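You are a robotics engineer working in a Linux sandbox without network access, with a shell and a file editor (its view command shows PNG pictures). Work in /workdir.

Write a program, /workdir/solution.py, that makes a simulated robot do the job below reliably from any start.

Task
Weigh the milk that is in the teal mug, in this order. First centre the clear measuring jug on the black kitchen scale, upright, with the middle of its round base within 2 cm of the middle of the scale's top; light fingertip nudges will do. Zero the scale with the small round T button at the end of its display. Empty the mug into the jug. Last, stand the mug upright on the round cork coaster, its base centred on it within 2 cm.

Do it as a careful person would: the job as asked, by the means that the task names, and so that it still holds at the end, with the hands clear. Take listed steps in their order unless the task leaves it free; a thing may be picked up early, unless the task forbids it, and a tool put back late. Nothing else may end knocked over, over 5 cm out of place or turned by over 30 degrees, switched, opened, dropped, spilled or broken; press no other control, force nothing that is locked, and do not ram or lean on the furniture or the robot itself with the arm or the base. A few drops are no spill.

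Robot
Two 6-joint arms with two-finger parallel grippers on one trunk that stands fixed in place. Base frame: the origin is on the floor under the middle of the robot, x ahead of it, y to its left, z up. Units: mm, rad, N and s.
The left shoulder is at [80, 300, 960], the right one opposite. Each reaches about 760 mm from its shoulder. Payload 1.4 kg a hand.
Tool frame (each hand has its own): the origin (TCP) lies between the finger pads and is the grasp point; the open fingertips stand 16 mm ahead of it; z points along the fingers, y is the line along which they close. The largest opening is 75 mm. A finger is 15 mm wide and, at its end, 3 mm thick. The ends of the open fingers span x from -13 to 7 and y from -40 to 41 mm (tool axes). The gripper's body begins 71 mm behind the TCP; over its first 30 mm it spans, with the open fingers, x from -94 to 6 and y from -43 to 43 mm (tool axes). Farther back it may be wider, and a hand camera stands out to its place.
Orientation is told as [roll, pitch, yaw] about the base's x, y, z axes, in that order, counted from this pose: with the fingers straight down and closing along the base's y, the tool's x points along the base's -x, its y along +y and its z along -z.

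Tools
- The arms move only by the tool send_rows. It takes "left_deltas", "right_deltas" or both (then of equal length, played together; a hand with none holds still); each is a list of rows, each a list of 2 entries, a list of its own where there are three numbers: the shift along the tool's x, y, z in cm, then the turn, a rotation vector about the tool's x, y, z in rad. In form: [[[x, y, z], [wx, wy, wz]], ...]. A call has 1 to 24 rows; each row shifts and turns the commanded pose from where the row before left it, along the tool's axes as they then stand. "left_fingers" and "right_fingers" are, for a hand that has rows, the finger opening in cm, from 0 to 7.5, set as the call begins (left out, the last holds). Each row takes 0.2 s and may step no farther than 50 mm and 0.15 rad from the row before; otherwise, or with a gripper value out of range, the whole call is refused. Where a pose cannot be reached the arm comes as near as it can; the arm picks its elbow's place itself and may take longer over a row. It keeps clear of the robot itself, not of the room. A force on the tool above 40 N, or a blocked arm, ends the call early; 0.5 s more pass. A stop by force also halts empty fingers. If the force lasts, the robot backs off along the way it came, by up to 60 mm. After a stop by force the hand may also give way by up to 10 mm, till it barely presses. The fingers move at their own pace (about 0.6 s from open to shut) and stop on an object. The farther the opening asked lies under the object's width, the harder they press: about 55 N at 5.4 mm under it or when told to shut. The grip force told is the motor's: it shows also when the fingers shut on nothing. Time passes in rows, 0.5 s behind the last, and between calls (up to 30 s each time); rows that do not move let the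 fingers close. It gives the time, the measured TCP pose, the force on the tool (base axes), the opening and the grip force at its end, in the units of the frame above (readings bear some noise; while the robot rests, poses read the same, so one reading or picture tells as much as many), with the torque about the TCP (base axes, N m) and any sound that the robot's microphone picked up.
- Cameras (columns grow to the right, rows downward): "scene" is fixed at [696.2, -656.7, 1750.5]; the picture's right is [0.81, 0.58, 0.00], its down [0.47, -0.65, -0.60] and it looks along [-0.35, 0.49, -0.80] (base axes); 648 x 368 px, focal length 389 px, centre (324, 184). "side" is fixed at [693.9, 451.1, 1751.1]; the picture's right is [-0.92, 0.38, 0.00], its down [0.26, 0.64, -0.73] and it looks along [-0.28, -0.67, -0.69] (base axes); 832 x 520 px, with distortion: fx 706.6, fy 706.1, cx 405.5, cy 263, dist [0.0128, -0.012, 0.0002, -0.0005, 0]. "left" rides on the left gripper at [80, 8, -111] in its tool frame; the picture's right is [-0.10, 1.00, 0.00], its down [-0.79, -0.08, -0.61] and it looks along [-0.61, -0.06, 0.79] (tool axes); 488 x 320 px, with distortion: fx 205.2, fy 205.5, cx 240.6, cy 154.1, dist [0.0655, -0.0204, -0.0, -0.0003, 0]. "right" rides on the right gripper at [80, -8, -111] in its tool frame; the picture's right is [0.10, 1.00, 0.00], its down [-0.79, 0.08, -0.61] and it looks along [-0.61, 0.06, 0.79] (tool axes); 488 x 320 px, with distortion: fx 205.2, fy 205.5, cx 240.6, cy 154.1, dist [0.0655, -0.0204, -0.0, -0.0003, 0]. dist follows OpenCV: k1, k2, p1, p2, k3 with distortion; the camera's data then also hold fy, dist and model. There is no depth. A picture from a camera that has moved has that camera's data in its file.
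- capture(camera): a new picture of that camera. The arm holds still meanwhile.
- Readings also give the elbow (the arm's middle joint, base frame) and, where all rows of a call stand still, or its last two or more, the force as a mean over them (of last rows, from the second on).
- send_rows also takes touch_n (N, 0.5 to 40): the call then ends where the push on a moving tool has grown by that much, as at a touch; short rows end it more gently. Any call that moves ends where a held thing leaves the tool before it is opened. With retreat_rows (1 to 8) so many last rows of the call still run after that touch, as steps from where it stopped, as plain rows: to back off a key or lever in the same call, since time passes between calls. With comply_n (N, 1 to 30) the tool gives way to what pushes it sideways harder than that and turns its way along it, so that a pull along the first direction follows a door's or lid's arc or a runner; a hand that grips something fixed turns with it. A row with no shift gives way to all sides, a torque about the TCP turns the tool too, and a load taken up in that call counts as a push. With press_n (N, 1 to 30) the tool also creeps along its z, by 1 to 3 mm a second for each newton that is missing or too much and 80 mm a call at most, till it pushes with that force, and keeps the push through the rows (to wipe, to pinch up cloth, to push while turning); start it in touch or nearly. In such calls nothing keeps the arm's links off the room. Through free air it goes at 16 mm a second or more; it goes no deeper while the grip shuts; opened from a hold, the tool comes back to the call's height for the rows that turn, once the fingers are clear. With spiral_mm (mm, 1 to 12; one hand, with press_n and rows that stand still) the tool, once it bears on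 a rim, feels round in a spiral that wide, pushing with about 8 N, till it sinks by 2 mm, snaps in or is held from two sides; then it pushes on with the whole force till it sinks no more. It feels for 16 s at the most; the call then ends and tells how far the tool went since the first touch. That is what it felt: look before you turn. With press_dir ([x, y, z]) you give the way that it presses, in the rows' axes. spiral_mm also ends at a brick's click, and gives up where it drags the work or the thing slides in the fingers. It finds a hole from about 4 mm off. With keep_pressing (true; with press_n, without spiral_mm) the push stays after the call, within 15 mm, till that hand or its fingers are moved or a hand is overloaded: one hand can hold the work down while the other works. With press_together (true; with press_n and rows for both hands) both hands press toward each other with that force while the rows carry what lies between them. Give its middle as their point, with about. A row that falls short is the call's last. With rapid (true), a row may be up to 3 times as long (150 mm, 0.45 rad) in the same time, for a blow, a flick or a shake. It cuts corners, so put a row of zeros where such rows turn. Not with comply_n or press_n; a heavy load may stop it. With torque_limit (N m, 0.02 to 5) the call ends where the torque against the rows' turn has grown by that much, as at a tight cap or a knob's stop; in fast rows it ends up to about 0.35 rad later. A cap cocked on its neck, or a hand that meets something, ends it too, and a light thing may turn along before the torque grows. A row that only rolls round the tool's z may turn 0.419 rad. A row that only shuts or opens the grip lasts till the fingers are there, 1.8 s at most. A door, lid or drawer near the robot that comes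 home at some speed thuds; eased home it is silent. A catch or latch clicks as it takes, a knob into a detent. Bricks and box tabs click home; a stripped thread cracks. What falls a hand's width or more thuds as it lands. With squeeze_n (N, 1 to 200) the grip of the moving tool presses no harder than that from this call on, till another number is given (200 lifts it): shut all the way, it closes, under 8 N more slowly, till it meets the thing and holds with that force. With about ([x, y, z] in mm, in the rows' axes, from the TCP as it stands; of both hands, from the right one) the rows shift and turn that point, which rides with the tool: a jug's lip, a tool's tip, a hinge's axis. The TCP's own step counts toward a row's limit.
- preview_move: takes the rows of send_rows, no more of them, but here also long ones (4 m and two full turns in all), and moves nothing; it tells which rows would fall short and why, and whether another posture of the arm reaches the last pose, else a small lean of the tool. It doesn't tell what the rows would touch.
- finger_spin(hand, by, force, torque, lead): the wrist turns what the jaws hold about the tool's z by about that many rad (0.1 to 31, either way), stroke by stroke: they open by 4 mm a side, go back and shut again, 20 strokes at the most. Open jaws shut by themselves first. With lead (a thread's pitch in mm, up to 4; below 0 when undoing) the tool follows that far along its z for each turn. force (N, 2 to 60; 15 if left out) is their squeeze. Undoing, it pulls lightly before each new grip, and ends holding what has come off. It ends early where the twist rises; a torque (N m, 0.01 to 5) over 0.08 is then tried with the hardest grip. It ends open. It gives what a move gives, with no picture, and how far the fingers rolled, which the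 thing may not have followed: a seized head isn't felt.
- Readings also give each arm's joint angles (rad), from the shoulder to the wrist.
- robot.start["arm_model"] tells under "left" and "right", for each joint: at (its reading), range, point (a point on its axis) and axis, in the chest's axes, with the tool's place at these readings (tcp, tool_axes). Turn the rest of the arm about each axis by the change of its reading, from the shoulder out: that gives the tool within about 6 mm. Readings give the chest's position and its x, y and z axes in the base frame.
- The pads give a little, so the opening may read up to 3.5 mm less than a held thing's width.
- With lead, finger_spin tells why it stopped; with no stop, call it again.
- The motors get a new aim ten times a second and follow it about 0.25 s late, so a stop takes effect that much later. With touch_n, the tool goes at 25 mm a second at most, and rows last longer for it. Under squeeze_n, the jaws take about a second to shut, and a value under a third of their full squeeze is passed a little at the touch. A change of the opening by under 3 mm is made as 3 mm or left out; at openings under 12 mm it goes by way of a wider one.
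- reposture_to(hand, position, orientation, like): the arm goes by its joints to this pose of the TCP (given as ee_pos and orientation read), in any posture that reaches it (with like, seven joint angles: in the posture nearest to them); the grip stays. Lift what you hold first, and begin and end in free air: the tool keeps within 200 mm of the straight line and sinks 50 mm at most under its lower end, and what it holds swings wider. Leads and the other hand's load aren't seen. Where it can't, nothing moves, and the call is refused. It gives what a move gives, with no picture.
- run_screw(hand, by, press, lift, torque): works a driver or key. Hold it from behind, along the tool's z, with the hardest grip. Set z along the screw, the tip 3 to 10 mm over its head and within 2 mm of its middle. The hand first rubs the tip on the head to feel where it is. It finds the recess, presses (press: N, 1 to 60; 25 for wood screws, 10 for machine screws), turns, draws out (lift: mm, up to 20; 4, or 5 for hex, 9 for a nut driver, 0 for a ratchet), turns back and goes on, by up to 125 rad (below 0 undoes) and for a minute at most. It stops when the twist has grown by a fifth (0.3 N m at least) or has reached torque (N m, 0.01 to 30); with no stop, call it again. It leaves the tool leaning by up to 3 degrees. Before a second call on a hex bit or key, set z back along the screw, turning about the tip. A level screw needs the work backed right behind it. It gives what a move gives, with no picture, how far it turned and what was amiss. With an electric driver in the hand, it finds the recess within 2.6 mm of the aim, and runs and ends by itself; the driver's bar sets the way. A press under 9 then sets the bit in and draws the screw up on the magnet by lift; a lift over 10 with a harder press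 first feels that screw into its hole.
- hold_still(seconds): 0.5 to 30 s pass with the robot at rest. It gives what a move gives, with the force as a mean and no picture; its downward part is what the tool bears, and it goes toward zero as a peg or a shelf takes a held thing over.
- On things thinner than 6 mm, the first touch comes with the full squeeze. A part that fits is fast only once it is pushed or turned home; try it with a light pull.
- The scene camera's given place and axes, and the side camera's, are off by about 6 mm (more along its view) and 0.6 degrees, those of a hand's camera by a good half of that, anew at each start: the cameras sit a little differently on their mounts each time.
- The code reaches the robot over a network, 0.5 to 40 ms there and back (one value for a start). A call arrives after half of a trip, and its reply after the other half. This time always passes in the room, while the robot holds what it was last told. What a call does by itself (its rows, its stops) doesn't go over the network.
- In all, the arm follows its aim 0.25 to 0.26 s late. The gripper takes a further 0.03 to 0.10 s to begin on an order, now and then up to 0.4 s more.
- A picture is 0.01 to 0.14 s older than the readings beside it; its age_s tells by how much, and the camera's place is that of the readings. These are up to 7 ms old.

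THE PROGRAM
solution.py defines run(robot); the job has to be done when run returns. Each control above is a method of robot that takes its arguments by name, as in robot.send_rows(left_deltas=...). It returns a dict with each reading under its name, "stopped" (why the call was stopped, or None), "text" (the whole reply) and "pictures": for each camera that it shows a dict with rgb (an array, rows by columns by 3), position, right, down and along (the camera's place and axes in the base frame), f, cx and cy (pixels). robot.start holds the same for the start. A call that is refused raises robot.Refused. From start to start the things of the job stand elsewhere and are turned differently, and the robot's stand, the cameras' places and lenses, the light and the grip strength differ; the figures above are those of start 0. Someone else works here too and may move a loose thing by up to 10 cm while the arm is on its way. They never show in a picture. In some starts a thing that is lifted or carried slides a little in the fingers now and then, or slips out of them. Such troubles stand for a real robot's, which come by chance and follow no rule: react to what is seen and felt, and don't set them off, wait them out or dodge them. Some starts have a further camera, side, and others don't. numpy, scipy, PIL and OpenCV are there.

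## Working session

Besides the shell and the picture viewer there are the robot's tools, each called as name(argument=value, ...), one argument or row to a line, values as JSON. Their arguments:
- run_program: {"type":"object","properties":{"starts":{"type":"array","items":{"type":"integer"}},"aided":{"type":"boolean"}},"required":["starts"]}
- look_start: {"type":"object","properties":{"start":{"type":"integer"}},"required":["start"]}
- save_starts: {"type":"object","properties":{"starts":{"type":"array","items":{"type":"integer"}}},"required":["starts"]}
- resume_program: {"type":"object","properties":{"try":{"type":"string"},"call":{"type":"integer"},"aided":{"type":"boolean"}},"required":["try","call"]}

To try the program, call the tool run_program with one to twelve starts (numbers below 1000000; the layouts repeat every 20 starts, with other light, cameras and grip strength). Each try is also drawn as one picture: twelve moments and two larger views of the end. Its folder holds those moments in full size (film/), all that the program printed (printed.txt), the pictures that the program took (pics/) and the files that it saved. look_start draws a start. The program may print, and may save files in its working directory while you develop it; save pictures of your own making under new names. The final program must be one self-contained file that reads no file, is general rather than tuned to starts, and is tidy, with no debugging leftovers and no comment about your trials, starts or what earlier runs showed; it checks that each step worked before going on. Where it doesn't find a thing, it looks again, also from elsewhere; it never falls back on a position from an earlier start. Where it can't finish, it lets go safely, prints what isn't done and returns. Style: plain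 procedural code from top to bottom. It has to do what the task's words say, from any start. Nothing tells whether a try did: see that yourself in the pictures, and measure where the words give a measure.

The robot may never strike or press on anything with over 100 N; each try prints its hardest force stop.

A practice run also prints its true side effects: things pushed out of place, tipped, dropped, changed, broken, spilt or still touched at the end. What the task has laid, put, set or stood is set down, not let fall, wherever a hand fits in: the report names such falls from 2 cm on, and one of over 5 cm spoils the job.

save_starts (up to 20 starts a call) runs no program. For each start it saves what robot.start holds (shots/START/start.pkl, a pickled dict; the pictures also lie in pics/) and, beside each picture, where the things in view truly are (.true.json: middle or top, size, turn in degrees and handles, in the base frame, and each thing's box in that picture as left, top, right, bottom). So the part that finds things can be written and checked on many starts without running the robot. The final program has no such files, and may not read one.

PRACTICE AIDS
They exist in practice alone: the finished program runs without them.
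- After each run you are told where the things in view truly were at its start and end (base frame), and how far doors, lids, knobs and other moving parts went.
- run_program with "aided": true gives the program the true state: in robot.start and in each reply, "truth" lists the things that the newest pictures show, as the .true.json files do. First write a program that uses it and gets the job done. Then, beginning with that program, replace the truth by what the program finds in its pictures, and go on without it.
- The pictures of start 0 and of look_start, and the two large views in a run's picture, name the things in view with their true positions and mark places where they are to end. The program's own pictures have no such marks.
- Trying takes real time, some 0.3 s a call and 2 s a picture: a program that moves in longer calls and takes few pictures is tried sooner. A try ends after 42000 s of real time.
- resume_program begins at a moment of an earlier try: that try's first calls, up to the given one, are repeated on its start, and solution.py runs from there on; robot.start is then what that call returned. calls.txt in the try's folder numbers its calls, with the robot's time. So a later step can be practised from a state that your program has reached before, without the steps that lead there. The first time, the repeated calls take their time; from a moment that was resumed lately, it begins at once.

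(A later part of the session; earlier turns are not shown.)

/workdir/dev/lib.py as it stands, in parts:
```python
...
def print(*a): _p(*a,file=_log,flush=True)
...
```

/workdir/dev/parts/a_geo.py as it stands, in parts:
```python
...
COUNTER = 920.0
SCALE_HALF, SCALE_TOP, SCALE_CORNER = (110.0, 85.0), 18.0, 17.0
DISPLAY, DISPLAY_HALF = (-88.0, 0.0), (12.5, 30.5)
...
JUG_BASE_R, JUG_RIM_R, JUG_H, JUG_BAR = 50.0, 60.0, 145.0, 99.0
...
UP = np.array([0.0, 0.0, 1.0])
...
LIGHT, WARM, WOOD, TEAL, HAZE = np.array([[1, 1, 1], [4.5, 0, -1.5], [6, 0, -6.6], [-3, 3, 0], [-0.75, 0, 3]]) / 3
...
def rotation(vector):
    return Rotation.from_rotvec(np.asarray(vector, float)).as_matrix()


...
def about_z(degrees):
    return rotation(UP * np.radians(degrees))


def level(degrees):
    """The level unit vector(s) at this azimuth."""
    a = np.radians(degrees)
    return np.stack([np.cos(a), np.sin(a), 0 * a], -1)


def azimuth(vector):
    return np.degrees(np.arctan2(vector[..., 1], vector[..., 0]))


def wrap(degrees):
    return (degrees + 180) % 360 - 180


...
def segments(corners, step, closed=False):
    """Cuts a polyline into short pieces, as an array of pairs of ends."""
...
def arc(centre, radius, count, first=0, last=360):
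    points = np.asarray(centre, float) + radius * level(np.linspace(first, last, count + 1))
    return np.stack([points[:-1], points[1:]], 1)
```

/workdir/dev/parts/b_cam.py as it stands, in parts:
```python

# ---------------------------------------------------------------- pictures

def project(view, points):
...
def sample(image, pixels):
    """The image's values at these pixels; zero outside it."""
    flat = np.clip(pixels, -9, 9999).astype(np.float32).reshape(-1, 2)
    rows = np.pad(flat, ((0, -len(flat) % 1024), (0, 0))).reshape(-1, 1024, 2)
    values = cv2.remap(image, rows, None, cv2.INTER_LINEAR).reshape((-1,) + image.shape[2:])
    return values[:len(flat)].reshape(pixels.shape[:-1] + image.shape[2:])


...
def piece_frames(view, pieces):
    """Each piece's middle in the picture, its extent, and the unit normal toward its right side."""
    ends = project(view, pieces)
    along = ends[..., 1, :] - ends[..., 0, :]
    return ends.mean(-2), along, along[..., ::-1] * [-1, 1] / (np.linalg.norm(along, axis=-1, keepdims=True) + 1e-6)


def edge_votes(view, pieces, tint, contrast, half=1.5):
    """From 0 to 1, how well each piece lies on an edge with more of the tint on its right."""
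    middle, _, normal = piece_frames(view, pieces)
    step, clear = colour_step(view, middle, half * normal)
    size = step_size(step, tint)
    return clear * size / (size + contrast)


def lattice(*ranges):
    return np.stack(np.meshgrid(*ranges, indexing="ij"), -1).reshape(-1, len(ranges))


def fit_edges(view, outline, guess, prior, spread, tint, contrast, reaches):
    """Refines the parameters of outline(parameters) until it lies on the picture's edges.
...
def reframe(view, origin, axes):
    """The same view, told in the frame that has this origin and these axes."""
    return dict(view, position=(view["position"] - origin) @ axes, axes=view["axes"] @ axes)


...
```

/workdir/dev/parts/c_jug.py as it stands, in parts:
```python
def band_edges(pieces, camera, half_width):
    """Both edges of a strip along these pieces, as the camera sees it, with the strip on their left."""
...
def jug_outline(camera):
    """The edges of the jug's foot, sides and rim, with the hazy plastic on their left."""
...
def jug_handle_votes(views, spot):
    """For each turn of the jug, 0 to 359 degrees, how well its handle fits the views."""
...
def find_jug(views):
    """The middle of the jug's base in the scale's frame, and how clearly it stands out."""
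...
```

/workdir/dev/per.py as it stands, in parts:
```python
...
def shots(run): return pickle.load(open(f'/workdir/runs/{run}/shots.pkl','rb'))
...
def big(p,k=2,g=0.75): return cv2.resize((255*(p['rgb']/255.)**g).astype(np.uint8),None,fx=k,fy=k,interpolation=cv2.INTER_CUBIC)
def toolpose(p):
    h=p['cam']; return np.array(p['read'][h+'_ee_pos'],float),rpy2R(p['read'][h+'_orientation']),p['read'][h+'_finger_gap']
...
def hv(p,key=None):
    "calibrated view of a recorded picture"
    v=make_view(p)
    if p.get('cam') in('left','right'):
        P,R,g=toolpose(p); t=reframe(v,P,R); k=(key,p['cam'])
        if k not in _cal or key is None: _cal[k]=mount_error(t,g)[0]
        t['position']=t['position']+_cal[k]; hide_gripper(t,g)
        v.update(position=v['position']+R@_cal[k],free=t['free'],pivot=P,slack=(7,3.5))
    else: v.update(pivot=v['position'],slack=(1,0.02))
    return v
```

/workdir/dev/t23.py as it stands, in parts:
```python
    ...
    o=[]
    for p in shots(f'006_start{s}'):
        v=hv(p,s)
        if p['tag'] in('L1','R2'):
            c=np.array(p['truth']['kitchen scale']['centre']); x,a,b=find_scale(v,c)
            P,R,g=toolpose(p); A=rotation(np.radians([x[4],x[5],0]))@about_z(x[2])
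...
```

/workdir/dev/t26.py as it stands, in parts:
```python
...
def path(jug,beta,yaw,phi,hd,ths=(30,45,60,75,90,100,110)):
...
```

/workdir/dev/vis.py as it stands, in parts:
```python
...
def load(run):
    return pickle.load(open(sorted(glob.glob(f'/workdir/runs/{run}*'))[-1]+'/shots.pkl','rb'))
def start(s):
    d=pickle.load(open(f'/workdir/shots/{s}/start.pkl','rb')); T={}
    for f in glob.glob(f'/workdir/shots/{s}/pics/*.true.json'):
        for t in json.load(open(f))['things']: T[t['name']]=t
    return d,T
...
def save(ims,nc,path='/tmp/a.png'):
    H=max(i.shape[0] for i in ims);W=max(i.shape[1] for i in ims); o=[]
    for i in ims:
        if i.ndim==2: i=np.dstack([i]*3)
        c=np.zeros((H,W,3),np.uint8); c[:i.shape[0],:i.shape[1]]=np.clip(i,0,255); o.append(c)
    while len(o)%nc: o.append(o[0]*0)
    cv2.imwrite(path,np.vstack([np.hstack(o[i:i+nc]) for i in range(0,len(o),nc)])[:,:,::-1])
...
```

```bash
cd /workdir/dev; cat > parts/c_find.py <<'E'

# ---------------------------------------------------------------- finding things
# A pose is [x, y, yaw, height error, tilt about x, tilt about y]. The last three stand for the
# error in the camera's own pose, which turns about view["pivot"].

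def placed(view, pose, points):
    """Points of a thing with this pose, or with each of many poses, where the view's camera data put them."""
    pose = np.asarray(pose, float)
    tilt = rotation(np.radians(pose[..., [4, 5, 5]]) * [1, 1, 0]).swapaxes(-1, -2)
    turn = rotation(np.radians(pose[..., 2:3]) * UP).swapaxes(-1, -2)
    origin = pose[..., None, [0, 1, 3]] + UP * COUNTER - view["pivot"]
    moved = (np.reshape(points, (-1, 3)) @ turn + origin) @ tilt + view["pivot"]
    return moved.reshape(pose.shape[:-1] + np.shape(points))


def frame_of(view, pose):
    """The origin and axes of a thing with this pose."""
    return placed(view, pose, np.zeros(3)), rotation(np.radians([pose[4], pose[5], 0])) @ about_z(pose[2])


def seen_from(view, pose):
    return reframe(view, *frame_of(view, pose))


def fit_pose(view, pieces, guess, tint, contrast, reaches, turn=0.01):
    """Refines a pose until these pieces of the thing's outline lie on edges."""
    height, tilt = view["slack"]
    return fit_edges(view, lambda pose: placed(view, pose, pieces), guess, np.r_[guess[:3], 0, 0, 0],
                     [40, 40, turn, height, tilt, tilt], tint, contrast, reaches)


def climb(view, score, guess, shift, turn):
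    """The pose near this guess that scores best, by drawing ever closer samples round the best ones."""
    spread = np.array([shift, shift, turn, view["slack"][0], view["slack"][1], view["slack"][1]])
    draw, centre, scatter = np.random.default_rng(0), np.zeros(6), np.eye(6)
    for _ in range(9):
        tries = draw.multivariate_normal(centre, scatter, 400)
        merit = score(guess + tries * spread) - 0.004 * (tries[:, 3:] ** 2).sum(1)
        best = tries[np.argsort(-merit)[:40]]
        centre, scatter = best.mean(0), 1.4 * np.cov(best.T)
    return guess + centre * spread, merit.max()


def search_area(near, reach, step):
    """Grid lines over the counter: round a place, or over all that the arms can reach."""
    if near is None:
        return np.arange(320.0, 830, step), np.arange(-680.0, 420, step)
    return [c + np.arange(-reach, reach + 1.0, step) for c in near[:2]]


def peaks_of(places, votes, count, apart):
    """The best places that lie well apart from one another."""
    votes, best = votes.copy(), []
    for _ in range(count):
        best.append(places[np.argmax(votes)])
        votes[np.linalg.norm((places - best[-1])[:, :2], axis=1) < apart] = -9
    return best


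def box_outline(centre, half, corner, step):
    """A rounded rectangle on the scale's top, anticlockwise."""
    middles = np.array([(1, 1), (-1, 1), (-1, -1), (1, -1)]) * (np.array(half) - corner) + centre
    corners = [np.r_[middle, SCALE_TOP] + corner * level(90 * i + a) for i, middle in enumerate(middles)
               for a in ((0, 30, 60, 90) if corner else (0,))]
    return segments(corners, step, closed=True)


def scale_outline(camera):
    """The edges of the scale and of its display as seen from this point, and the tint outside each."""
    plate, display = box_outline((0, 0), SCALE_HALF, SCALE_CORNER, 9), box_outline(DISPLAY, DISPLAY_HALF, 0, 4.5)
    outward = np.cross(plate[:, 1] - plate[:, 0], UP)
    plate[((camera - plate[:, 0]) * outward).sum(1) > 0, :, 2] -= SCALE_SLAB
    return np.vstack([plate, display]), np.array([WOOD] * len(plate) + [-LIGHT] * len(display))


def scale_votes(view, poses, with_display=True):
    """For a scale with each of these poses: grey within it, wood round it, and a bright display."""
    def mean_on(image, centre, half, corner, margins, step):
        points = np.vstack([box_outline(centre, np.add(half, m), corner, step).mean(1) for m in margins])
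        return sample(image * view["free"], project(view, placed(view, poses, points))).mean(1)

    wood = np.clip((view["wood"] - 0.17) / 0.1, -1, 1) / 2
    votes = (mean_on(wood, (0, 0), SCALE_HALF, SCALE_CORNER, (7, 16), 40)
             - mean_on(wood, (0, 0), SCALE_HALF, SCALE_CORNER, (-5, -14, -45), 40))
    if with_display:
        bright = np.clip(np.log((view["light"] + 20) / 125), -0.6, 0.6) * 0.7
        votes += (mean_on(bright - np.maximum(wood, 0), DISPLAY, DISPLAY_HALF, 0, (-2, -5), 12)
                  - mean_on(bright, DISPLAY, DISPLAY_HALF, 0, (3, 7), 12))
    return votes


def find_scale(view, near=None):
    """The scale's pose, a grey plate on wood with a bright display at one end, and how well it fits."""
    poses = lattice(*search_area(near, 150, 20), np.arange(-90.0, 90, 15), [0.0], [0.0], [0.0])
    climbed = [climb(view, lambda tries: scale_votes(view, tries), guess + [0, 0, flip, 0, 0, 0], 15, 8)
               for guess in peaks_of(poses, scale_votes(view, poses, False), 4, 45) for flip in (0, 180)]
    fits = [fit_scale(view, pose) for pose, _ in sorted(climbed, key=lambda c: -c[1])[:3]]
    return max(fits, key=lambda fit: fit[1] + scale_votes(view, fit[0][None])[0])


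def fit_scale(view, guess):
    pieces, tints = scale_outline(seen_from(view, guess)["position"])
    pose, found = fit_pose(view, pieces, guess, tints, 12, (4, 2), 10)
    return pose, (found[tints[:, 0] > 0].mean() + found[tints[:, 0] < 0].mean()) / 2
E
sed -i 's/^SCALE_HALF, SCALE_TOP, SCALE_CORNER = .*/SCALE_HALF, SCALE_TOP, SCALE_CORNER, SCALE_SLAB = (110.0, 85.0), 18.0, 17.0, 5.0/' parts/a_geo.py
cat > t13.py <<'E'
from per import *
import time
t=time.time()
def rep(v,x,a,c):
    e=x.copy(); e[:2]-=c[:2]; e[2]=wrap(e[2]); bad=abs(e[2])>7 or np.linalg.norm(e[:2])>35
    return f'{"BAD" if bad else ""}{e[:3].round()} {a:.2f} {scale_votes(v,x[None])[0]:.2f} |'
for s in range(0,40):
    d,T=start(s); o=[]; c=np.array(T['kitchen scale']['centre'])
    for cam in('scene','side'):
        v=hv(d['pictures'][cam]); o.append(rep(v,*find_scale(v),c))
    if s in (0,1,2,3,5,6,7,8,10,11,15,19):
      for p in shots(f'006_start{s}'):
        v=hv(p,s)
        if p['tag'] in('L1','R2'):
            x,a=find_scale(v,c); P=toolpose(p)[0]; O,A=frame_of(v,x); o.append(f'{((P-O)@A+[c[0],c[1],920]-P).round()} '+rep(v,x,a,c))
    print(s,*o)
print(time.time()-t)
E
python3 t13.py
```

```text
0 [ 4. 15.  0.] 0.86 1.20 | [8. 4. 1.] 0.78 0.98 | [  29. -284.   -4.] BAD[-16. -47. -96.] 0.30 0.40 | [-4. -3. -5.] [ 6.  1. -1.] 0.75 1.30 |
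1 BAD[-14. -17.  92.] 0.24 0.26 | [ 5.  3. -0.] 0.93 1.08 | [-1.  8. -4.] [ 3. -6.  1.] 0.76 0.94 | [-3. -5. -3.] [-0. 11.  2.] 0.74 1.22 |
2 [ 4. -6.  1.] 0.87 0.70 | [ 3. -9.  0.] 0.92 1.18 | [-4.  9. -7.] [ -1. -16.  -2.] 0.75 0.97 | [-4. -9. -7.] [ 0. 15.  2.] 0.74 1.22 |
3 BAD[ -8. -11. -15.] 0.40 0.39 | [ 5. -5.  0.] 0.88 1.15 | [-5. -0. -4.] [ 1. -4. -2.] 0.83 1.01 | [-4.  1. -1.] [4. 0. 0.] 0.71 1.20 |
4 [-4. -0. -1.] 0.91 0.88 | [-4.  8.  1.] 0.98 1.06 |
5 BAD[  14.   -4. -180.] 0.53 0.35 | [-8. -7.  0.] 0.94 1.19 | [-3. -4. -6.] [ 7. 12.  3.] 0.82 0.95 | [-1. -3. -2.] [ 6. -9. -4.] 0.74 1.25 |
6 [ 1.  6. -1.] 0.85 0.89 | [ 1. -7. -0.] 0.89 1.05 | [  3. -49. -18.] BAD[-12.  28.  -7.] 0.49 0.60 | [-9.  3.  3.] [ 9. -3.  0.] 0.76 1.11 |
7 [-5. 10. -1.] 0.89 0.94 | [1. 3. 1.] 0.84 0.61 | [ -2.  10. -10.] [ 3. -8.  1.] 0.78 0.88 | [-2. -8. -5.] [ 6. -2. -3.] 0.76 1.20 |
8 [ -3. -13.   1.] 0.93 1.04 | [ 4. -1. -1.] 0.82 0.77 | [ 0.  5. -4.] [ 3. -0.  2.] 0.72 0.84 | [-3.  1. -2.] [ 4. -2. -1.] 0.73 1.19 |
9 [-2. 13. -0.] 0.86 0.83 | [-4.  4. -0.] 0.89 1.14 |
10 [-5. 10.  0.] 0.79 0.98 | [-2. 11.  1.] 0.87 0.94 | [-5. -1. -0.] [7. 4. 1.] 0.82 0.96 | [ 64. 202.   2.] BAD[-24.  20.  87.] 0.40 0.60 |
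11 BAD[-13. -90. 154.] 0.25 0.31 | [ -1. -10.   0.] 0.88 1.25 | [-2.  5. -5.] [ 0. -8. -1.] 0.79 0.94 | [-2. -6. -5.] [ 4.  1. -2.] 0.73 1.21 |
12 [ 3. -8.  0.] 0.88 0.81 | BAD[ 317. -193.  163.] 0.38 0.42 |
13 [-5. 21.  0.] 0.81 0.95 | [ 7. 15.  2.] 0.69 1.04 |
14 [ 7. -7. -1.] 0.84 0.88 | [-9. -9.  1.] 0.80 1.31 |
15 [-10.  21.   0.] 0.58 0.36 | [8. 1. 1.] 0.83 0.58 | [-5.  1. -6.] [ 5. -1.  0.] 0.85 1.01 | [-3. -0. -2.] [ 6. -6. -2.] 0.69 1.15 |
16 [ -9. -10.   0.] 0.86 0.82 | [-10.  -7.  -1.] 0.83 0.70 |
17 [ -4. -13.  -0.] 0.95 0.98 | [ 2. -3.  0.] 0.93 1.13 |
18 [-1.  2. -1.] 0.89 0.74 | [ 0. -3.  0.] 0.95 1.11 |
19 [-2.  5. -1.] 0.88 0.82 | [-0.  6.  3.] 0.67 1.22 | [-5. -2. -3.] [ 1. -4. -2.] 0.79 0.96 | [-6.  3. -2.] [5. 0. 1.] 0.72 1.23 |
20 BAD[  8. -20. -11.] 0.51 0.49 | BAD[ 268. -181.  -34.] 0.22 0.38 |
21 [ 1. -0.  1.] 0.80 0.70 | [2. 0. 0.] 0.88 0.90 |
22 [ -4. -18.  -2.] 0.82 0.94 | [-18.  -2.   0.] 0.90 0.97 |
23 [ 1.  5. -0.] 0.99 1.09 | BAD[ -8.  10. 180.] 0.39 0.16 |
24 [-4.  4.  0.] 0.90 0.80 | [ 5. -3.  0.] 0.96 1.11 |
25 [ 7. 10.  0.] 0.90 0.93 | [-1. -4.  0.] 0.95 1.17 |
26 [-8.  3.  0.] 0.79 0.69 | [-1. -7.  1.] 0.80 0.65 |
27 [-1. -4.  0.] 0.99 1.01 | BAD[-268.  319. -178.] 0.25 0.56 |
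28 [-3.  5. -0.] 0.89 0.91 | [-5.  3.  0.] 0.95 1.11 |
29 [-9. 15. -0.] 0.89 1.02 | [-1. -8.  0.] 0.95 1.28 |
30 [-2. -7.  0.] 0.79 0.79 | [ 1.  6. -0.] 0.86 1.20 |
31 BAD[  10.    0. -179.] 0.60 0.23 | [-0.  3.  0.] 0.99 1.25 |
32 [ 10. -10.   1.] 0.85 0.83 | [5. 8. 2.] 0.74 1.12 |
33 [ 1. -4.  0.] 0.95 0.91 | [-2.  3.  1.] 0.86 1.12 |
34 [-16.   8.   0.] 0.89 0.99 | [ 3. -7.  0.] 0.87 1.08 |
35 [-10.   9.  -0.] 0.89 0.98 | [-4. -4.  0.] 0.96 1.18 |
36 [ 2.  7. -1.] 0.81 1.08 | [-4. -2. -0.] 0.97 1.07 |
37 [ 6. -6. -0.] 0.87 0.81 | [12. -1.  0.] 0.88 1.03 |
38 [20. -9. -0.] 0.76 0.62 | [-1. -9.  0.] 0.90 1.09 |
39 [  2. -15.   0.] 0.89 0.95 | [-5. -1.  1.] 0.79 1.01 |
116.97865748405457
```

```bash
cd /workdir/dev; cat > t27.py <<'E'
from per import *
ims=[]
for s,cam in ((1,'scene'),(3,'scene'),(5,'scene'),(11,'scene'),(20,'scene'),(31,'scene'),(12,'side'),(20,'side'),(23,'side'),(27,'side')):
    d,T=start(s); p=d['pictures'][cam]; v=hv(p); c=np.array(T['kitchen scale']['centre']); m=project(v,c); k=3 if cam=='scene' else 1.5
    ims.append(cv2.getRectSubPix(big(p,k,1),(380,330),tuple(m*k)))
    x,a=fit_scale(v,[c[0],c[1],0,0,0,0]); print(s,cam,x,a,scale_votes(v,x[None]))
save(ims,5)
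E
python3 t27.py
```

```text
1 scene [511.2 -45.1  -0.9  -0.1  -0.    0. ] 0.7833333333333333 [0.4]
3 scene [548.9 -90.7  -0.1  -0.2  -0.    0. ] 0.7464285714285714 [0.4]
5 scene [ 503.9 -153.5   -0.    -0.4   -0.    -0. ] 0.5708333333333333 [0.3]
11 scene [512.2 -60.5   0.4  -0.6  -0.   -0. ] 0.781547619047619 [0.4]
20 scene [508.7 -52.8   0.9  -0.2  -0.    0. ] 0.8690476190476191 [0.6]
31 scene [503.8 -49.3   0.   -0.3  -0.   -0. ] 0.5529761904761905 [0.3]
12 side [489.8 -67.1  -2.1   0.1  -0.   -0. ] 0.31845238095238093 [0.5]
20 side [499.6 -48.2   1.    0.2  -0.   -0. ] 0.8214285714285714 [0.9]
23 side [542.  -90.6  -0.2  -0.4  -0.    0. ] 0.5625 [0.4]
27 side [602.3 -49.1   0.    0.2   0.    0. ] 0.2619047619047619 [0.3]
```

View /tmp/a.png

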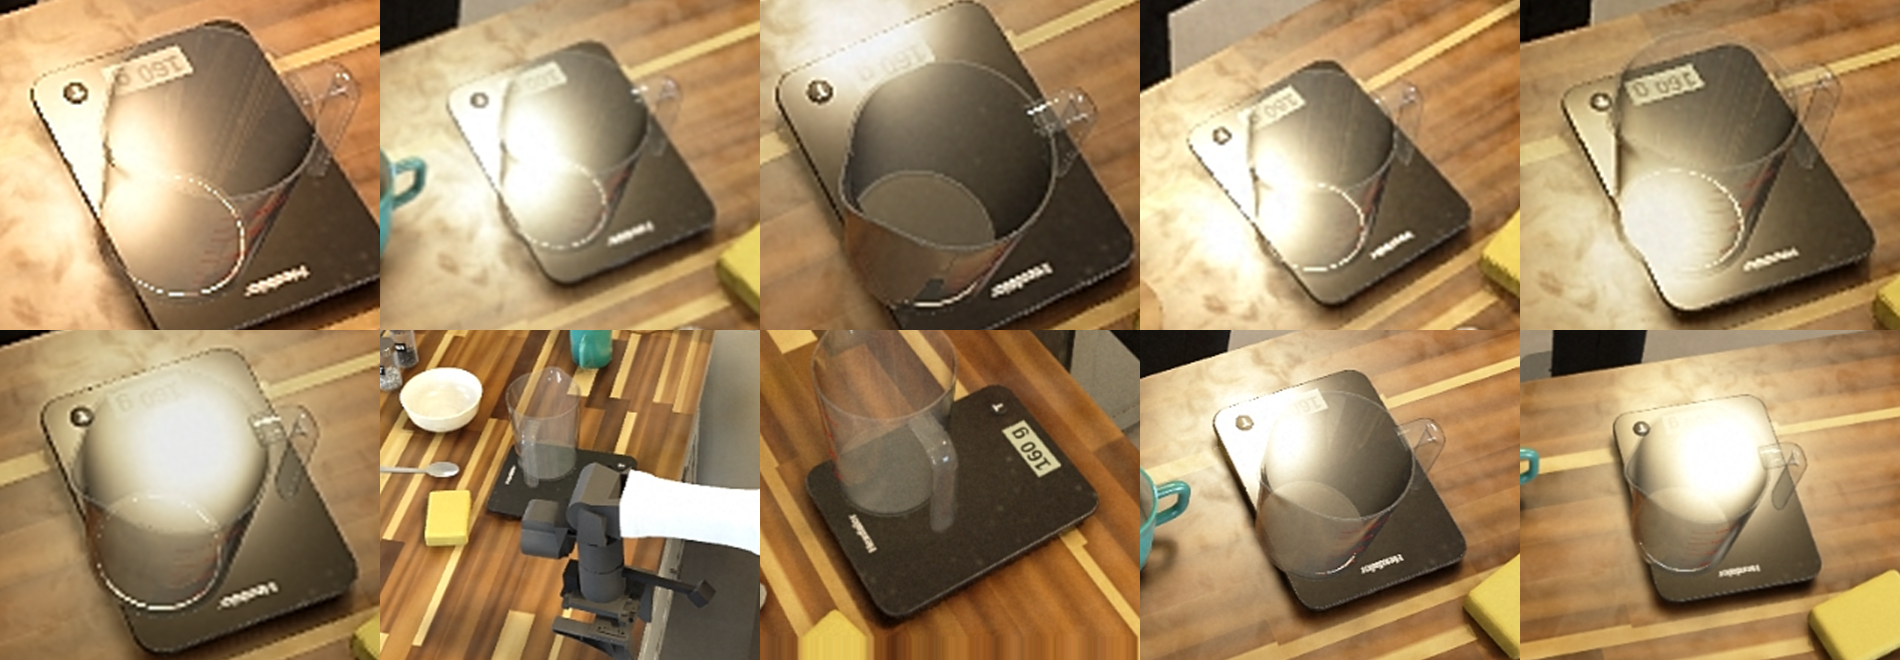

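```bash
cd /workdir/dev; python3 - <<'E'
p='parts/c_find.py'; s=open(p).read()
a=s.index('def scale_votes')
s=s[:a]+'''def scale_votes(view, poses, detail=True):
    """For a scale with each of these poses: dark and grey within it, wood round it, and a bright display."""
    def mean_on(image, centre, half, corner, margins, step):
        points = np.vstack([box_outline(centre, np.add(half, m), corner, step).mean(1) for m in margins])
        return sample(image * view["free"], project(view, placed(view, poses, points))).mean(1)

    bright = np.clip(np.log((view["light"] + 20) / 125), -0.6, 0.6)
    wood = np.clip(view["wood"] / np.percentile(view["wood"], 80) / 0.25 - 2, -1, 1) / 2
    counter = wood + 0.4 * np.minimum(bright, 0)
    votes = (mean_on(counter, (0, 0), SCALE_HALF, SCALE_CORNER, (7, 16), 40)
             - mean_on(counter, (0, 0), SCALE_HALF, SCALE_CORNER, (-5, -14, -45), 40))
    if detail:
        votes += 0.7 * (mean_on(bright - np.maximum(wood, 0), DISPLAY, DISPLAY_HALF, 0, (-2, -5), 12)
                        - mean_on(bright, DISPLAY, DISPLAY_HALF, 0, (3, 7), 12))
        edges = placed(view, poses, box_outline((0, 0), SCALE_HALF, SCALE_CORNER, 25))
        votes += edge_votes(view, edges, None, 30, 2.5).mean(1)
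    return votes


def find_scale(view, near=None):
    """The scale's pose, a grey plate on wood with a bright display at one end, and how well it fits."""
    tilts = np.unique(np.round(view["slack"][1] * np.array([-1.0, 0, 1])))
    poses = lattice(*search_area(near, 120, 15), np.arange(-90.0, 90, 15), [0.0], [0.0], tilts)
    climbed = [climb(view, lambda tries: scale_votes(view, tries), guess + [0, 0, flip, 0, 0, 0], 12, 8)
               for guess in peaks_of(poses, scale_votes(view, poses, False), 4, 40) for flip in (0, 180)]
    return max((fit_scale(view, pose) for pose, _ in sorted(climbed, key=lambda c: -c[1])[:3]), key=lambda fit: fit[1])


def fit_scale(view, guess):
    pieces, tints = scale_outline(seen_from(view, guess)["position"])
    pose, found = fit_pose(view, pieces, guess, tints, 12, (4, 2), 10)
    support = (found[tints[:, 0] > 0].mean() + found[tints[:, 0] < 0].mean()) / 2
    return pose, (support + scale_votes(view, pose[None])[0] / 2) / 2
'''
s=s.replace('''    spread = np.array([shift, shift, turn, view["slack"][0], view["slack"][1], view["slack"][1]])
    draw, centre, scatter = np.random.default_rng(0), np.zeros(6), np.eye(6)
    for _ in range(9):
        tries = draw.multivariate_normal(centre, scatter, 400)
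        merit = score(guess + tries * spread) - 0.004 * (tries[:, 3:] ** 2).sum(1)
''','''    spread = np.array([shift, shift, turn, view["slack"][0], view["slack"][1], view["slack"][1]])
    draw, centre, scatter = np.random.default_rng(0), np.zeros(6), np.eye(6)
    for _ in range(10):
        tries = draw.multivariate_normal(centre, scatter, 400)
        merit = score(guess + tries * spread) - 0.005 * ((tries + guess / spread)[:, 3:] ** 2).sum(1)
''')
s=s.replace('''        votes[np.linalg.norm((places - best[-1])[:, :2], axis=1) < apart] = -9''','''        votes[np.linalg.norm((places - best[-1])[:, :3], axis=1) < apart] = -9''')
open(p,'w').write(s)
E
cat > t13.py <<'E'
from per import *
import time,sys
t=time.time()
def rep(v,x,a,c):
    e=x.copy(); e[:2]-=c[:2]; e[2]=wrap(e[2]); bad=abs(e[2])>7 or np.linalg.norm(e[:2])>35
    return f'BAD{e[:3].round()} {a:.2f}|' if bad else f'{a:.2f}|'
for s in range(int(sys.argv[1]),40,2):
    d,T=start(s); o=[]; c=np.array(T['kitchen scale']['centre'])
    for cam in('scene','side'):
        v=hv(d['pictures'][cam]); o.append(rep(v,*find_scale(v),c))
    if s in (0,1,2,3,5,6,7,8,10,11,15,19):
      for p in shots(f'006_start{s}'):
        v=hv(p,s)
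        if p['tag'] in('L1','R2'):
            x,a=find_scale(v,c); P=toolpose(p)[0]; O,A=frame_of(v,x); o.append(f'{((P-O)@A+[c[0],c[1],920]-P).round()} '+rep(v,x,a,c))
    print(s,*o)
print(time.time()-t)
E
export OMP_NUM_THREADS=1; python3 t13.py 0 >/tmp/o0 & python3 t13.py 1 >/tmp/o1; wait; cat /tmp/o0 /tmp/o1
```

```text
0 0.93| 0.87| [-2. 11. -4.] 0.72| [-5. -3. -4.] 0.78|
2 0.78| 0.90| [-5.  9. -6.] 0.72| [-4. -9. -7.] 0.76|
4 0.83| 0.95|
6 0.81| 0.89| [-4. -0. -0.] 0.84| [-9.  3.  4.] 0.80|
8 0.93| 0.78| [ 0.  5. -4.] 0.68| [-3.  1. -2.] 0.76|
10 0.81| 0.84| [-5. -1. -0.] 0.76| [-8.  0. -0.] 0.79|
12 0.82| BAD[ 16. -18. 180.] 0.36|
14 0.82| 0.90|
16 0.81| 0.73|
18 0.80| 0.94|
20 0.78| 0.84|
22 0.88| 0.89|
24 0.77| 0.91|
26 0.74| 0.74|
28 0.85| 0.94|
30 0.80| 0.90|
32 0.82| 0.81|
34 0.89| 0.87|
36 0.85| 0.93|
38 0.71| 0.89|
103.91885042190552
1 0.67| 0.90| [-1.  9. -4.] 0.72| [-3. -5. -4.] 0.77|
3 0.63| 0.90| [-5. -1. -4.] 0.77| [-4.  1. -1.] 0.74|
5 BAD[  14.   -4. -180.] 0.54| 0.93| [-3. -4. -6.] 0.75| [-0. -2. -5.] 0.77|
7 0.85| 0.73| [ -2.  10. -10.] 0.70| [-2. -8. -6.] 0.79|
9 0.81| 0.88|
11 0.64| 0.93| [-2.  5. -6.] 0.72| [-1. -5. -5.] 0.77|
13 0.81| 0.79|
15 BAD[  1.  21. 180.] 0.58| 0.73| [-5.  1. -6.] 0.76| [-2.  1. -4.] 0.75|
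17 0.90| 0.93|
19 0.83| 0.80| [-5. -2. -3.] 0.73| [-6.  3. -2.] 0.75|
21 0.75| 0.80|
23 0.91| 0.53|
25 0.89| 0.95|
27 0.94| BAD[ 11.   1. 180.] 0.49|
29 0.87| 0.97|
31 BAD[  10.    0. -179.] 0.53| 1.01|
33 0.87| 0.89|
35 0.86| 0.95|
37 0.79| 0.87|
39 0.86| 0.86|
110.63584184646606
```

```bash
cd /workdir/dev; cat > t28.py <<'E'
from per import *
import os
F='/tmp/sv.pkl'
if not os.path.exists(F):
    D={}
    for s in (0,1,2,3,5,6,7,8,10,11,15,19):
        d,T=start(s); c=np.array(T['kitchen scale']['centre']); sh=shots(f'006_start{s}')
        for k,p in [(k,d['pictures'][k]) for k in('scene','side')]+[(p['tag'],p) for p in sh]:
            v=hv(p,s)
            if k in('scene','side','L1','R2'):
                x,a=find_scale(v,c)
                if a>.6: D[s,k]=seen_from(v,x)
    pickle.dump(D,open(F,'wb'))
D=pickle.load(open(F,'rb'))
def rep(w):
    j,a,b=find_jug(w); h=jug_handle_votes(w,j); k=h.argmax(); r=h[abs(wrap(np.arange(360)-k))>12].max()
    return f'{(j[:2]-[38,-48]).round()} {a:.2f}/{b:.2f} h{k} {h.max():.2f}/{r:.2f} |'
if __name__=='__main__':
  for s in (0,1,2,3,5,6,7,8,10,11,15,19):
    print(s,*[rep([D[s,k]]) if (s,k) in D else '-|' for k in('scene','side','L1','R2')],rep([D[s,k] for k in('scene','side','L1') if (s,k) in D]))
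E
python3 t28.py; cat > t29.py <<'E'
from t28 import *
ims=[]
for s,k in ((0,'L1'),(6,'L1'),(19,'L1'),(8,'R2'),(0,'side'),(6,'side'),(0,'scene'),(8,'scene')):
    v=D[s,k]; z=4 if k!='side' else 3; im=cv2.resize((255*np.clip(v['colour']/255,0,1)**.75).astype(np.uint8),None,fx=z,fy=z,interpolation=cv2.INTER_CUBIC); j=np.array([38,-48,18.])
    draw(im,v,j+jug_outline(v['position']-j),k=z); L=segments(JUG_HANDLE,7); o=level(90); pcs=j+L[...,:1]*o+L[...,1:]*UP
    draw(im,v,band_edges(pcs,v['position'],lambda side: np.hypot(4.7, 8.5 * (side * np.cross(UP, o)).sum(-1))),k=z,col=(255,0,0))
    c=cv2.getRectSubPix(im,(480,480),tuple(project(v,j+[0,15,65])*z)); ims.append(c[::-1,::-1] if k[1].isdigit() else c)
save(ims,4)
E
python3 t29.py
```

```text
0 [-3. -1.] 0.40/0.32 h89 0.53/0.32 | [-4.  0.] 0.33/0.24 h88 0.59/0.21 | [3. 1.] 0.24/0.15 h110 0.26/0.18 | [1. 0.] 0.17/0.14 h154 0.11/0.09 | [-3. -1.] 0.31/0.19 h89 0.39/0.13 |
1 [-2. 10.] 0.40/0.31 h271 0.37/0.34 | [-2.  4.] 0.41/0.26 h87 0.46/0.30 | [2. 1.] 0.25/0.15 h110 0.25/0.16 | [2. 1.] 0.20/0.14 h198 0.32/0.13 | [-2.  4.] 0.30/0.18 h90 0.25/0.20 |
2 [-5.  6.] 0.33/0.30 h91 0.47/0.26 | [1. 3.] 0.37/0.28 h91 0.57/0.35 | [3. 2.] 0.23/0.15 h112 0.21/0.11 | [ 0. -0.] 0.17/0.13 h152 0.12/0.11 | [-0.  4.] 0.28/0.21 h90 0.33/0.18 |
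3 [7. 9.] 0.38/0.34 h287 0.36/0.35 | [-2.  4.] 0.44/0.25 h87 0.43/0.22 | [4. 2.] 0.26/0.16 h113 0.35/0.26 | [-1. -2.] 0.16/0.14 h154 0.12/0.12 | [-1.  6.] 0.29/0.20 h113 0.19/0.18 |
5 -| [0. 4.] 0.41/0.26 h88 0.46/0.23 | [ 0. -4.] 0.25/0.21 h107 0.38/0.26 | [0. 2.] 0.16/0.14 h157 0.11/0.11 | [0. 4.] 0.31/0.18 h88 0.23/0.21 |
6 [-1.  6.] 0.35/0.24 h91 0.33/0.23 | [-2.  4.] 0.36/0.26 h89 0.54/0.22 | [4. 2.] 0.26/0.23 h115 0.41/0.31 | [-6. -6.] 0.27/0.26 h150 0.17/0.16 | [-1.  6.] 0.30/0.18 h89 0.27/0.16 |
7 [2. 6.] 0.41/0.27 h93 0.35/0.27 | [26.  1.] 0.37/0.31 h108 0.24/0.23 | [4. 1.] 0.26/0.17 h110 0.26/0.19 | [2. 1.] 0.16/0.15 h179 0.13/0.11 | [2. 6.] 0.30/0.22 h92 0.20/0.14 |
8 [-2.  5.] 0.44/0.28 h87 0.51/0.25 | [25.  8.] 0.31/0.28 h110 0.33/0.27 | [3. 1.] 0.22/0.15 h111 0.26/0.14 | [1. 0.] 0.16/0.13 h149 0.12/0.12 | [-2.  5.] 0.30/0.19 h88 0.26/0.15 |
10 [-1.  6.] 0.36/0.29 h91 0.33/0.24 | [ 0. -3.] 0.35/0.23 h90 0.62/0.21 | [4. 2.] 0.24/0.18 h112 0.34/0.18 | [ 16. 133.] 0.32/0.29 h226 0.28/0.25 | [-0. -3.] 0.28/0.19 h89 0.31/0.14 |
11 [5. 9.] 0.40/0.35 h192 0.35/0.33 | [-0.  0.] 0.36/0.22 h90 0.59/0.23 | [3. 2.] 0.24/0.15 h112 0.26/0.19 | [0. 0.] 0.17/0.14 h155 0.11/0.11 | [5. 8.] 0.25/0.22 h94 0.24/0.13 |
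15 -| [13.  7.] 0.44/0.37 h202 0.36/0.32 | [-0. -4.] 0.25/0.20 h105 0.31/0.24 | [-104.   34.] 0.12/0.14 h198 0.12/0.11 | [3. 6.] 0.30/0.26 h291 0.20/0.19 |
19 [0. 5.] 0.45/0.29 h92 0.48/0.19 | [-4. -3.] 0.38/0.29 h87 0.60/0.37 | [ 0. -4.] 0.25/0.18 h110 0.35/0.26 | [ 0. -1.] 0.17/0.16 h151 0.18/0.16 | [-3. -1.] 0.29/0.22 h87 0.38/0.17 |
```

View /tmp/a.png

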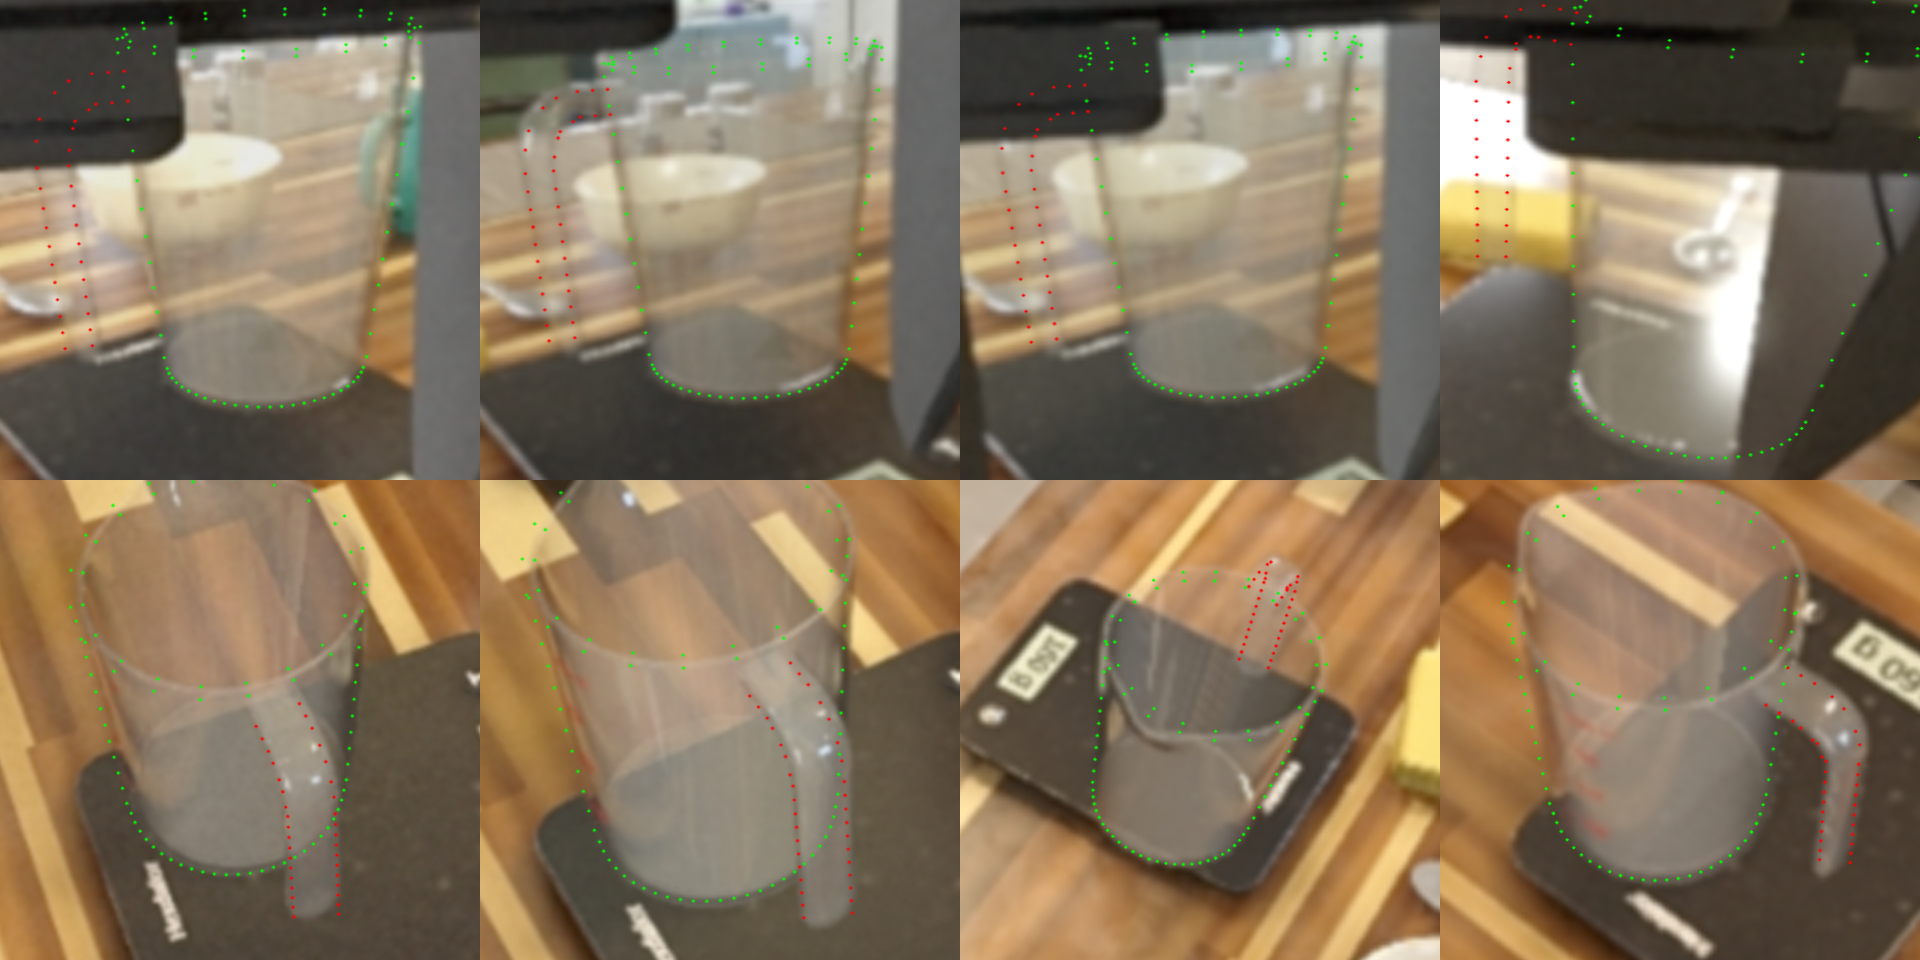

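```bash
cd /workdir/dev; cat > parts/c_jug.py <<'E'


def band_edges(pieces, camera, half_width):
    """Both edges of a strip along these pieces, as the camera sees it, with the strip on their left."""
    side = np.cross(pieces.mean(-2) - camera, pieces[..., 1, :] - pieces[..., 0, :])
    side /= np.linalg.norm(side, axis=-1, keepdims=True)
    shift = (side * half_width(side)[..., None])[..., None, :]
    return np.concatenate([pieces + shift, (pieces - shift)[..., ::-1, :]], -3)


def plastic_votes(view, pieces):
    """How well each piece lies on an edge of clear plastic: hazy on its left, or a thin dark line."""
    middle, _, normal = piece_frames(view, pieces)
    left, line, right = (sample(view["light"] * view["free"], middle + d * normal) for d in (-2.1, -0.3, 1.5))
    dark = np.maximum(np.minimum(left, right) - line, 0) * (line > 0)
    return np.maximum(edge_votes(view, pieces, -HAZE, 10, 1.3), dark / (dark + DARKC))
DARKC=4


def jug_outline(camera):
    """The edges of the jug's foot, sides and rim, with the plastic on their left."""
    facing, distance = azimuth(camera), np.hypot(*camera[:2])
    flare = (JUG_RIM_R - JUG_BASE_R) / JUG_H
    half = np.degrees(np.arccos(np.clip((JUG_BASE_R + flare * camera[2]) / distance, 0, 0.9)))
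    left, right = ([JUG_BASE_R * level(a), JUG_RIM_R * level(a) + UP * JUG_H] for a in (facing - half, facing + half))
    foot = arc(UP * 1.5, JUG_BASE_R - 0.5, 30, facing - half, facing + half)
    rim = band_edges(arc(UP * (JUG_H - 1), JUG_RIM_R - 1, 14), camera,
                     lambda side: np.full(len(side), 0.0025 * np.linalg.norm(camera)))
    return np.vstack([foot, segments(left[::-1], 10), segments(right, 10), rim])


def find_jug(view, near=(0, 0), reach=100):
    """The middle of the jug's base, for a view in the scale's frame, and its votes and those of the next best."""
    spots = lattice(*search_area(near, reach, 2.5), [SCALE_TOP])
    pieces = jug_outline(view["position"] - spots.mean(0))
    votes = plastic_votes(view, spots[:, None, None] + pieces).mean(1)
    fits = []
    for spot in peaks_of(spots, votes, 3, 15):
        close = spot + lattice(*[np.arange(-4.0, 4.1, 0.8)] * 2, [0.0])
        votes = plastic_votes(view, close[:, None, None] + jug_outline(view["position"] - spot)).mean(1)
        fits.append((votes.max(), close[np.argmax(votes)]))
    fits.sort(key=lambda fit: -fit[0])
    return fits[0][1], fits[0][0], fits[1][0]


def jug_handle_votes(view, spot):
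    """For each turn of the jug, 0 to 359 degrees, how well its handle fits the view."""
    line = segments(JUG_HANDLE, 5)
    outward = level(np.arange(360.0))[:, None]
    pieces = spot + line[..., :1] * outward[:, None] + line[..., 1:] * UP
    edges = band_edges(pieces, view["position"], lambda side: np.hypot(4.7, 9 * (side * np.cross(UP, outward)).sum(-1)))
    apart = np.ones_like(view["free"])
    for a, b in np.clip(project(view, spot + jug_outline(view["position"] - spot)), -2000, 2000).round().astype(int):
        cv2.line(apart, a, b, 0, 3)
    votes = plastic_votes(view, edges) * sample(apart, project(view, edges.mean(-2)))
    return np.sqrt(votes.reshape(360, 2, -1).mean(2).prod(1))
E
sed -i 's/^MUG_R, MUG_H = .*/JUG_HANDLE = np.array([[62, 132], [82, 133], [94, 127], [99, 113], [99, 33]], float)\n&/' parts/a_geo.py
python3 - <<'E'
s=open('t28.py').read(); s=s[:s.index('def rep')]+'''
def hs(h):
    k=h.argmax(); r=h[abs(wrap(np.arange(360)-k))>15].max(); return f'h{k} {h.max():.2f}/{r:.2f} |'
if __name__=='__main__':
  for s in (0,1,2,3,5,6,7,8,10,11,15,19):
    j,a,b=find_jug(D[s,'L1']); H=jug_handle_votes(D[s,'L1'],j); o=[f'{(j[:2]-[38,-48]).round()} {a:.2f}/{b:.2f}',hs(H)]
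    for k in('scene','side'):
        if (s,k) in D:
            i,a,b=find_jug(D[s,k],j,7.5); h=jug_handle_votes(D[s,k],i); H=H+h; o+=[f'{(i[:2]-[38,-48]).round()} {a:.2f}',hs(h)]
    print(s,*o,hs(H))
'''; open('t28.py','w').write(s)
E
python3 t28.py
```

```text
0 [ 4. -4.] 0.33/0.22 h91 0.28/0.25 | [1. 3.] 0.53 h9 0.48/0.46 | [-2. -3.] 0.41 h89 0.52/0.31 | h90 1.01/0.78 |
1 [ 4. -4.] 0.34/0.30 h91 0.26/0.24 | [-3.  7.] 0.56 h291 0.38/0.37 | [-2.  3.] 0.48 h87 0.48/0.39 | h89 0.87/0.74 |
2 [ 1. -3.] 0.32/0.21 h90 0.22/0.22 | [-2.  6.] 0.50 h91 0.35/0.32 | [ 3. -0.] 0.44 h92 0.50/0.36 | h92 0.98/0.56 |
3 [ 6. -4.] 0.36/0.29 h109 0.31/0.30 | [-5.  6.] 0.50 h221 0.38/0.33 | [-2.  4.] 0.47 h87 0.43/0.34 | h87 0.86/0.62 |
5 [ 6. -4.] 0.36/0.28 h109 0.38/0.37 | [-1.  4.] 0.46 h87 0.44/0.34 | h88 0.75/0.55 |
6 [ 5. -3.] 0.39/0.31 h45 0.43/0.40 | [0. 7.] 0.44 h248 0.28/0.28 | [-5.  2.] 0.43 h87 0.46/0.19 | h88 0.97/0.71 |
7 [ 6. -4.] 0.36/0.24 h106 0.30/0.24 | [2. 5.] 0.52 h187 0.42/0.34 | [17.  5.] 0.44 h285 0.31/0.31 | h22 0.64/0.59 |
8 [ 2. -3.] 0.31/0.20 h91 0.25/0.24 | [-4.  4.] 0.47 h86 0.52/0.33 | [-3.  1.] 0.39 h90 0.47/0.28 | h88 0.93/0.55 |
10 [ 5. -3.] 0.37/0.29 h41 0.36/0.36 | [-0.  6.] 0.43 h331 0.28/0.28 | [-1. -3.] 0.45 h89 0.46/0.22 | h90 1.04/0.55 |
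11 [ 3. -1.] 0.33/0.20 h107 0.25/0.18 | [-7.  8.] 0.58 h226 0.42/0.29 | [-0. -2.] 0.45 h90 0.52/0.21 | h90 0.79/0.53 |
15 [ 6. -4.] 0.37/0.32 h107 0.34/0.32 | [13.  5.] 0.52 h200 0.36/0.36 | h107 0.52/0.46 |
19 [ 0. -1.] 0.37/0.26 h91 0.30/0.29 | [-0.  2.] 0.52 h90 0.51/0.24 | [-1. -3.] 0.45 h88 0.42/0.22 | h89 1.12/0.56 |
```

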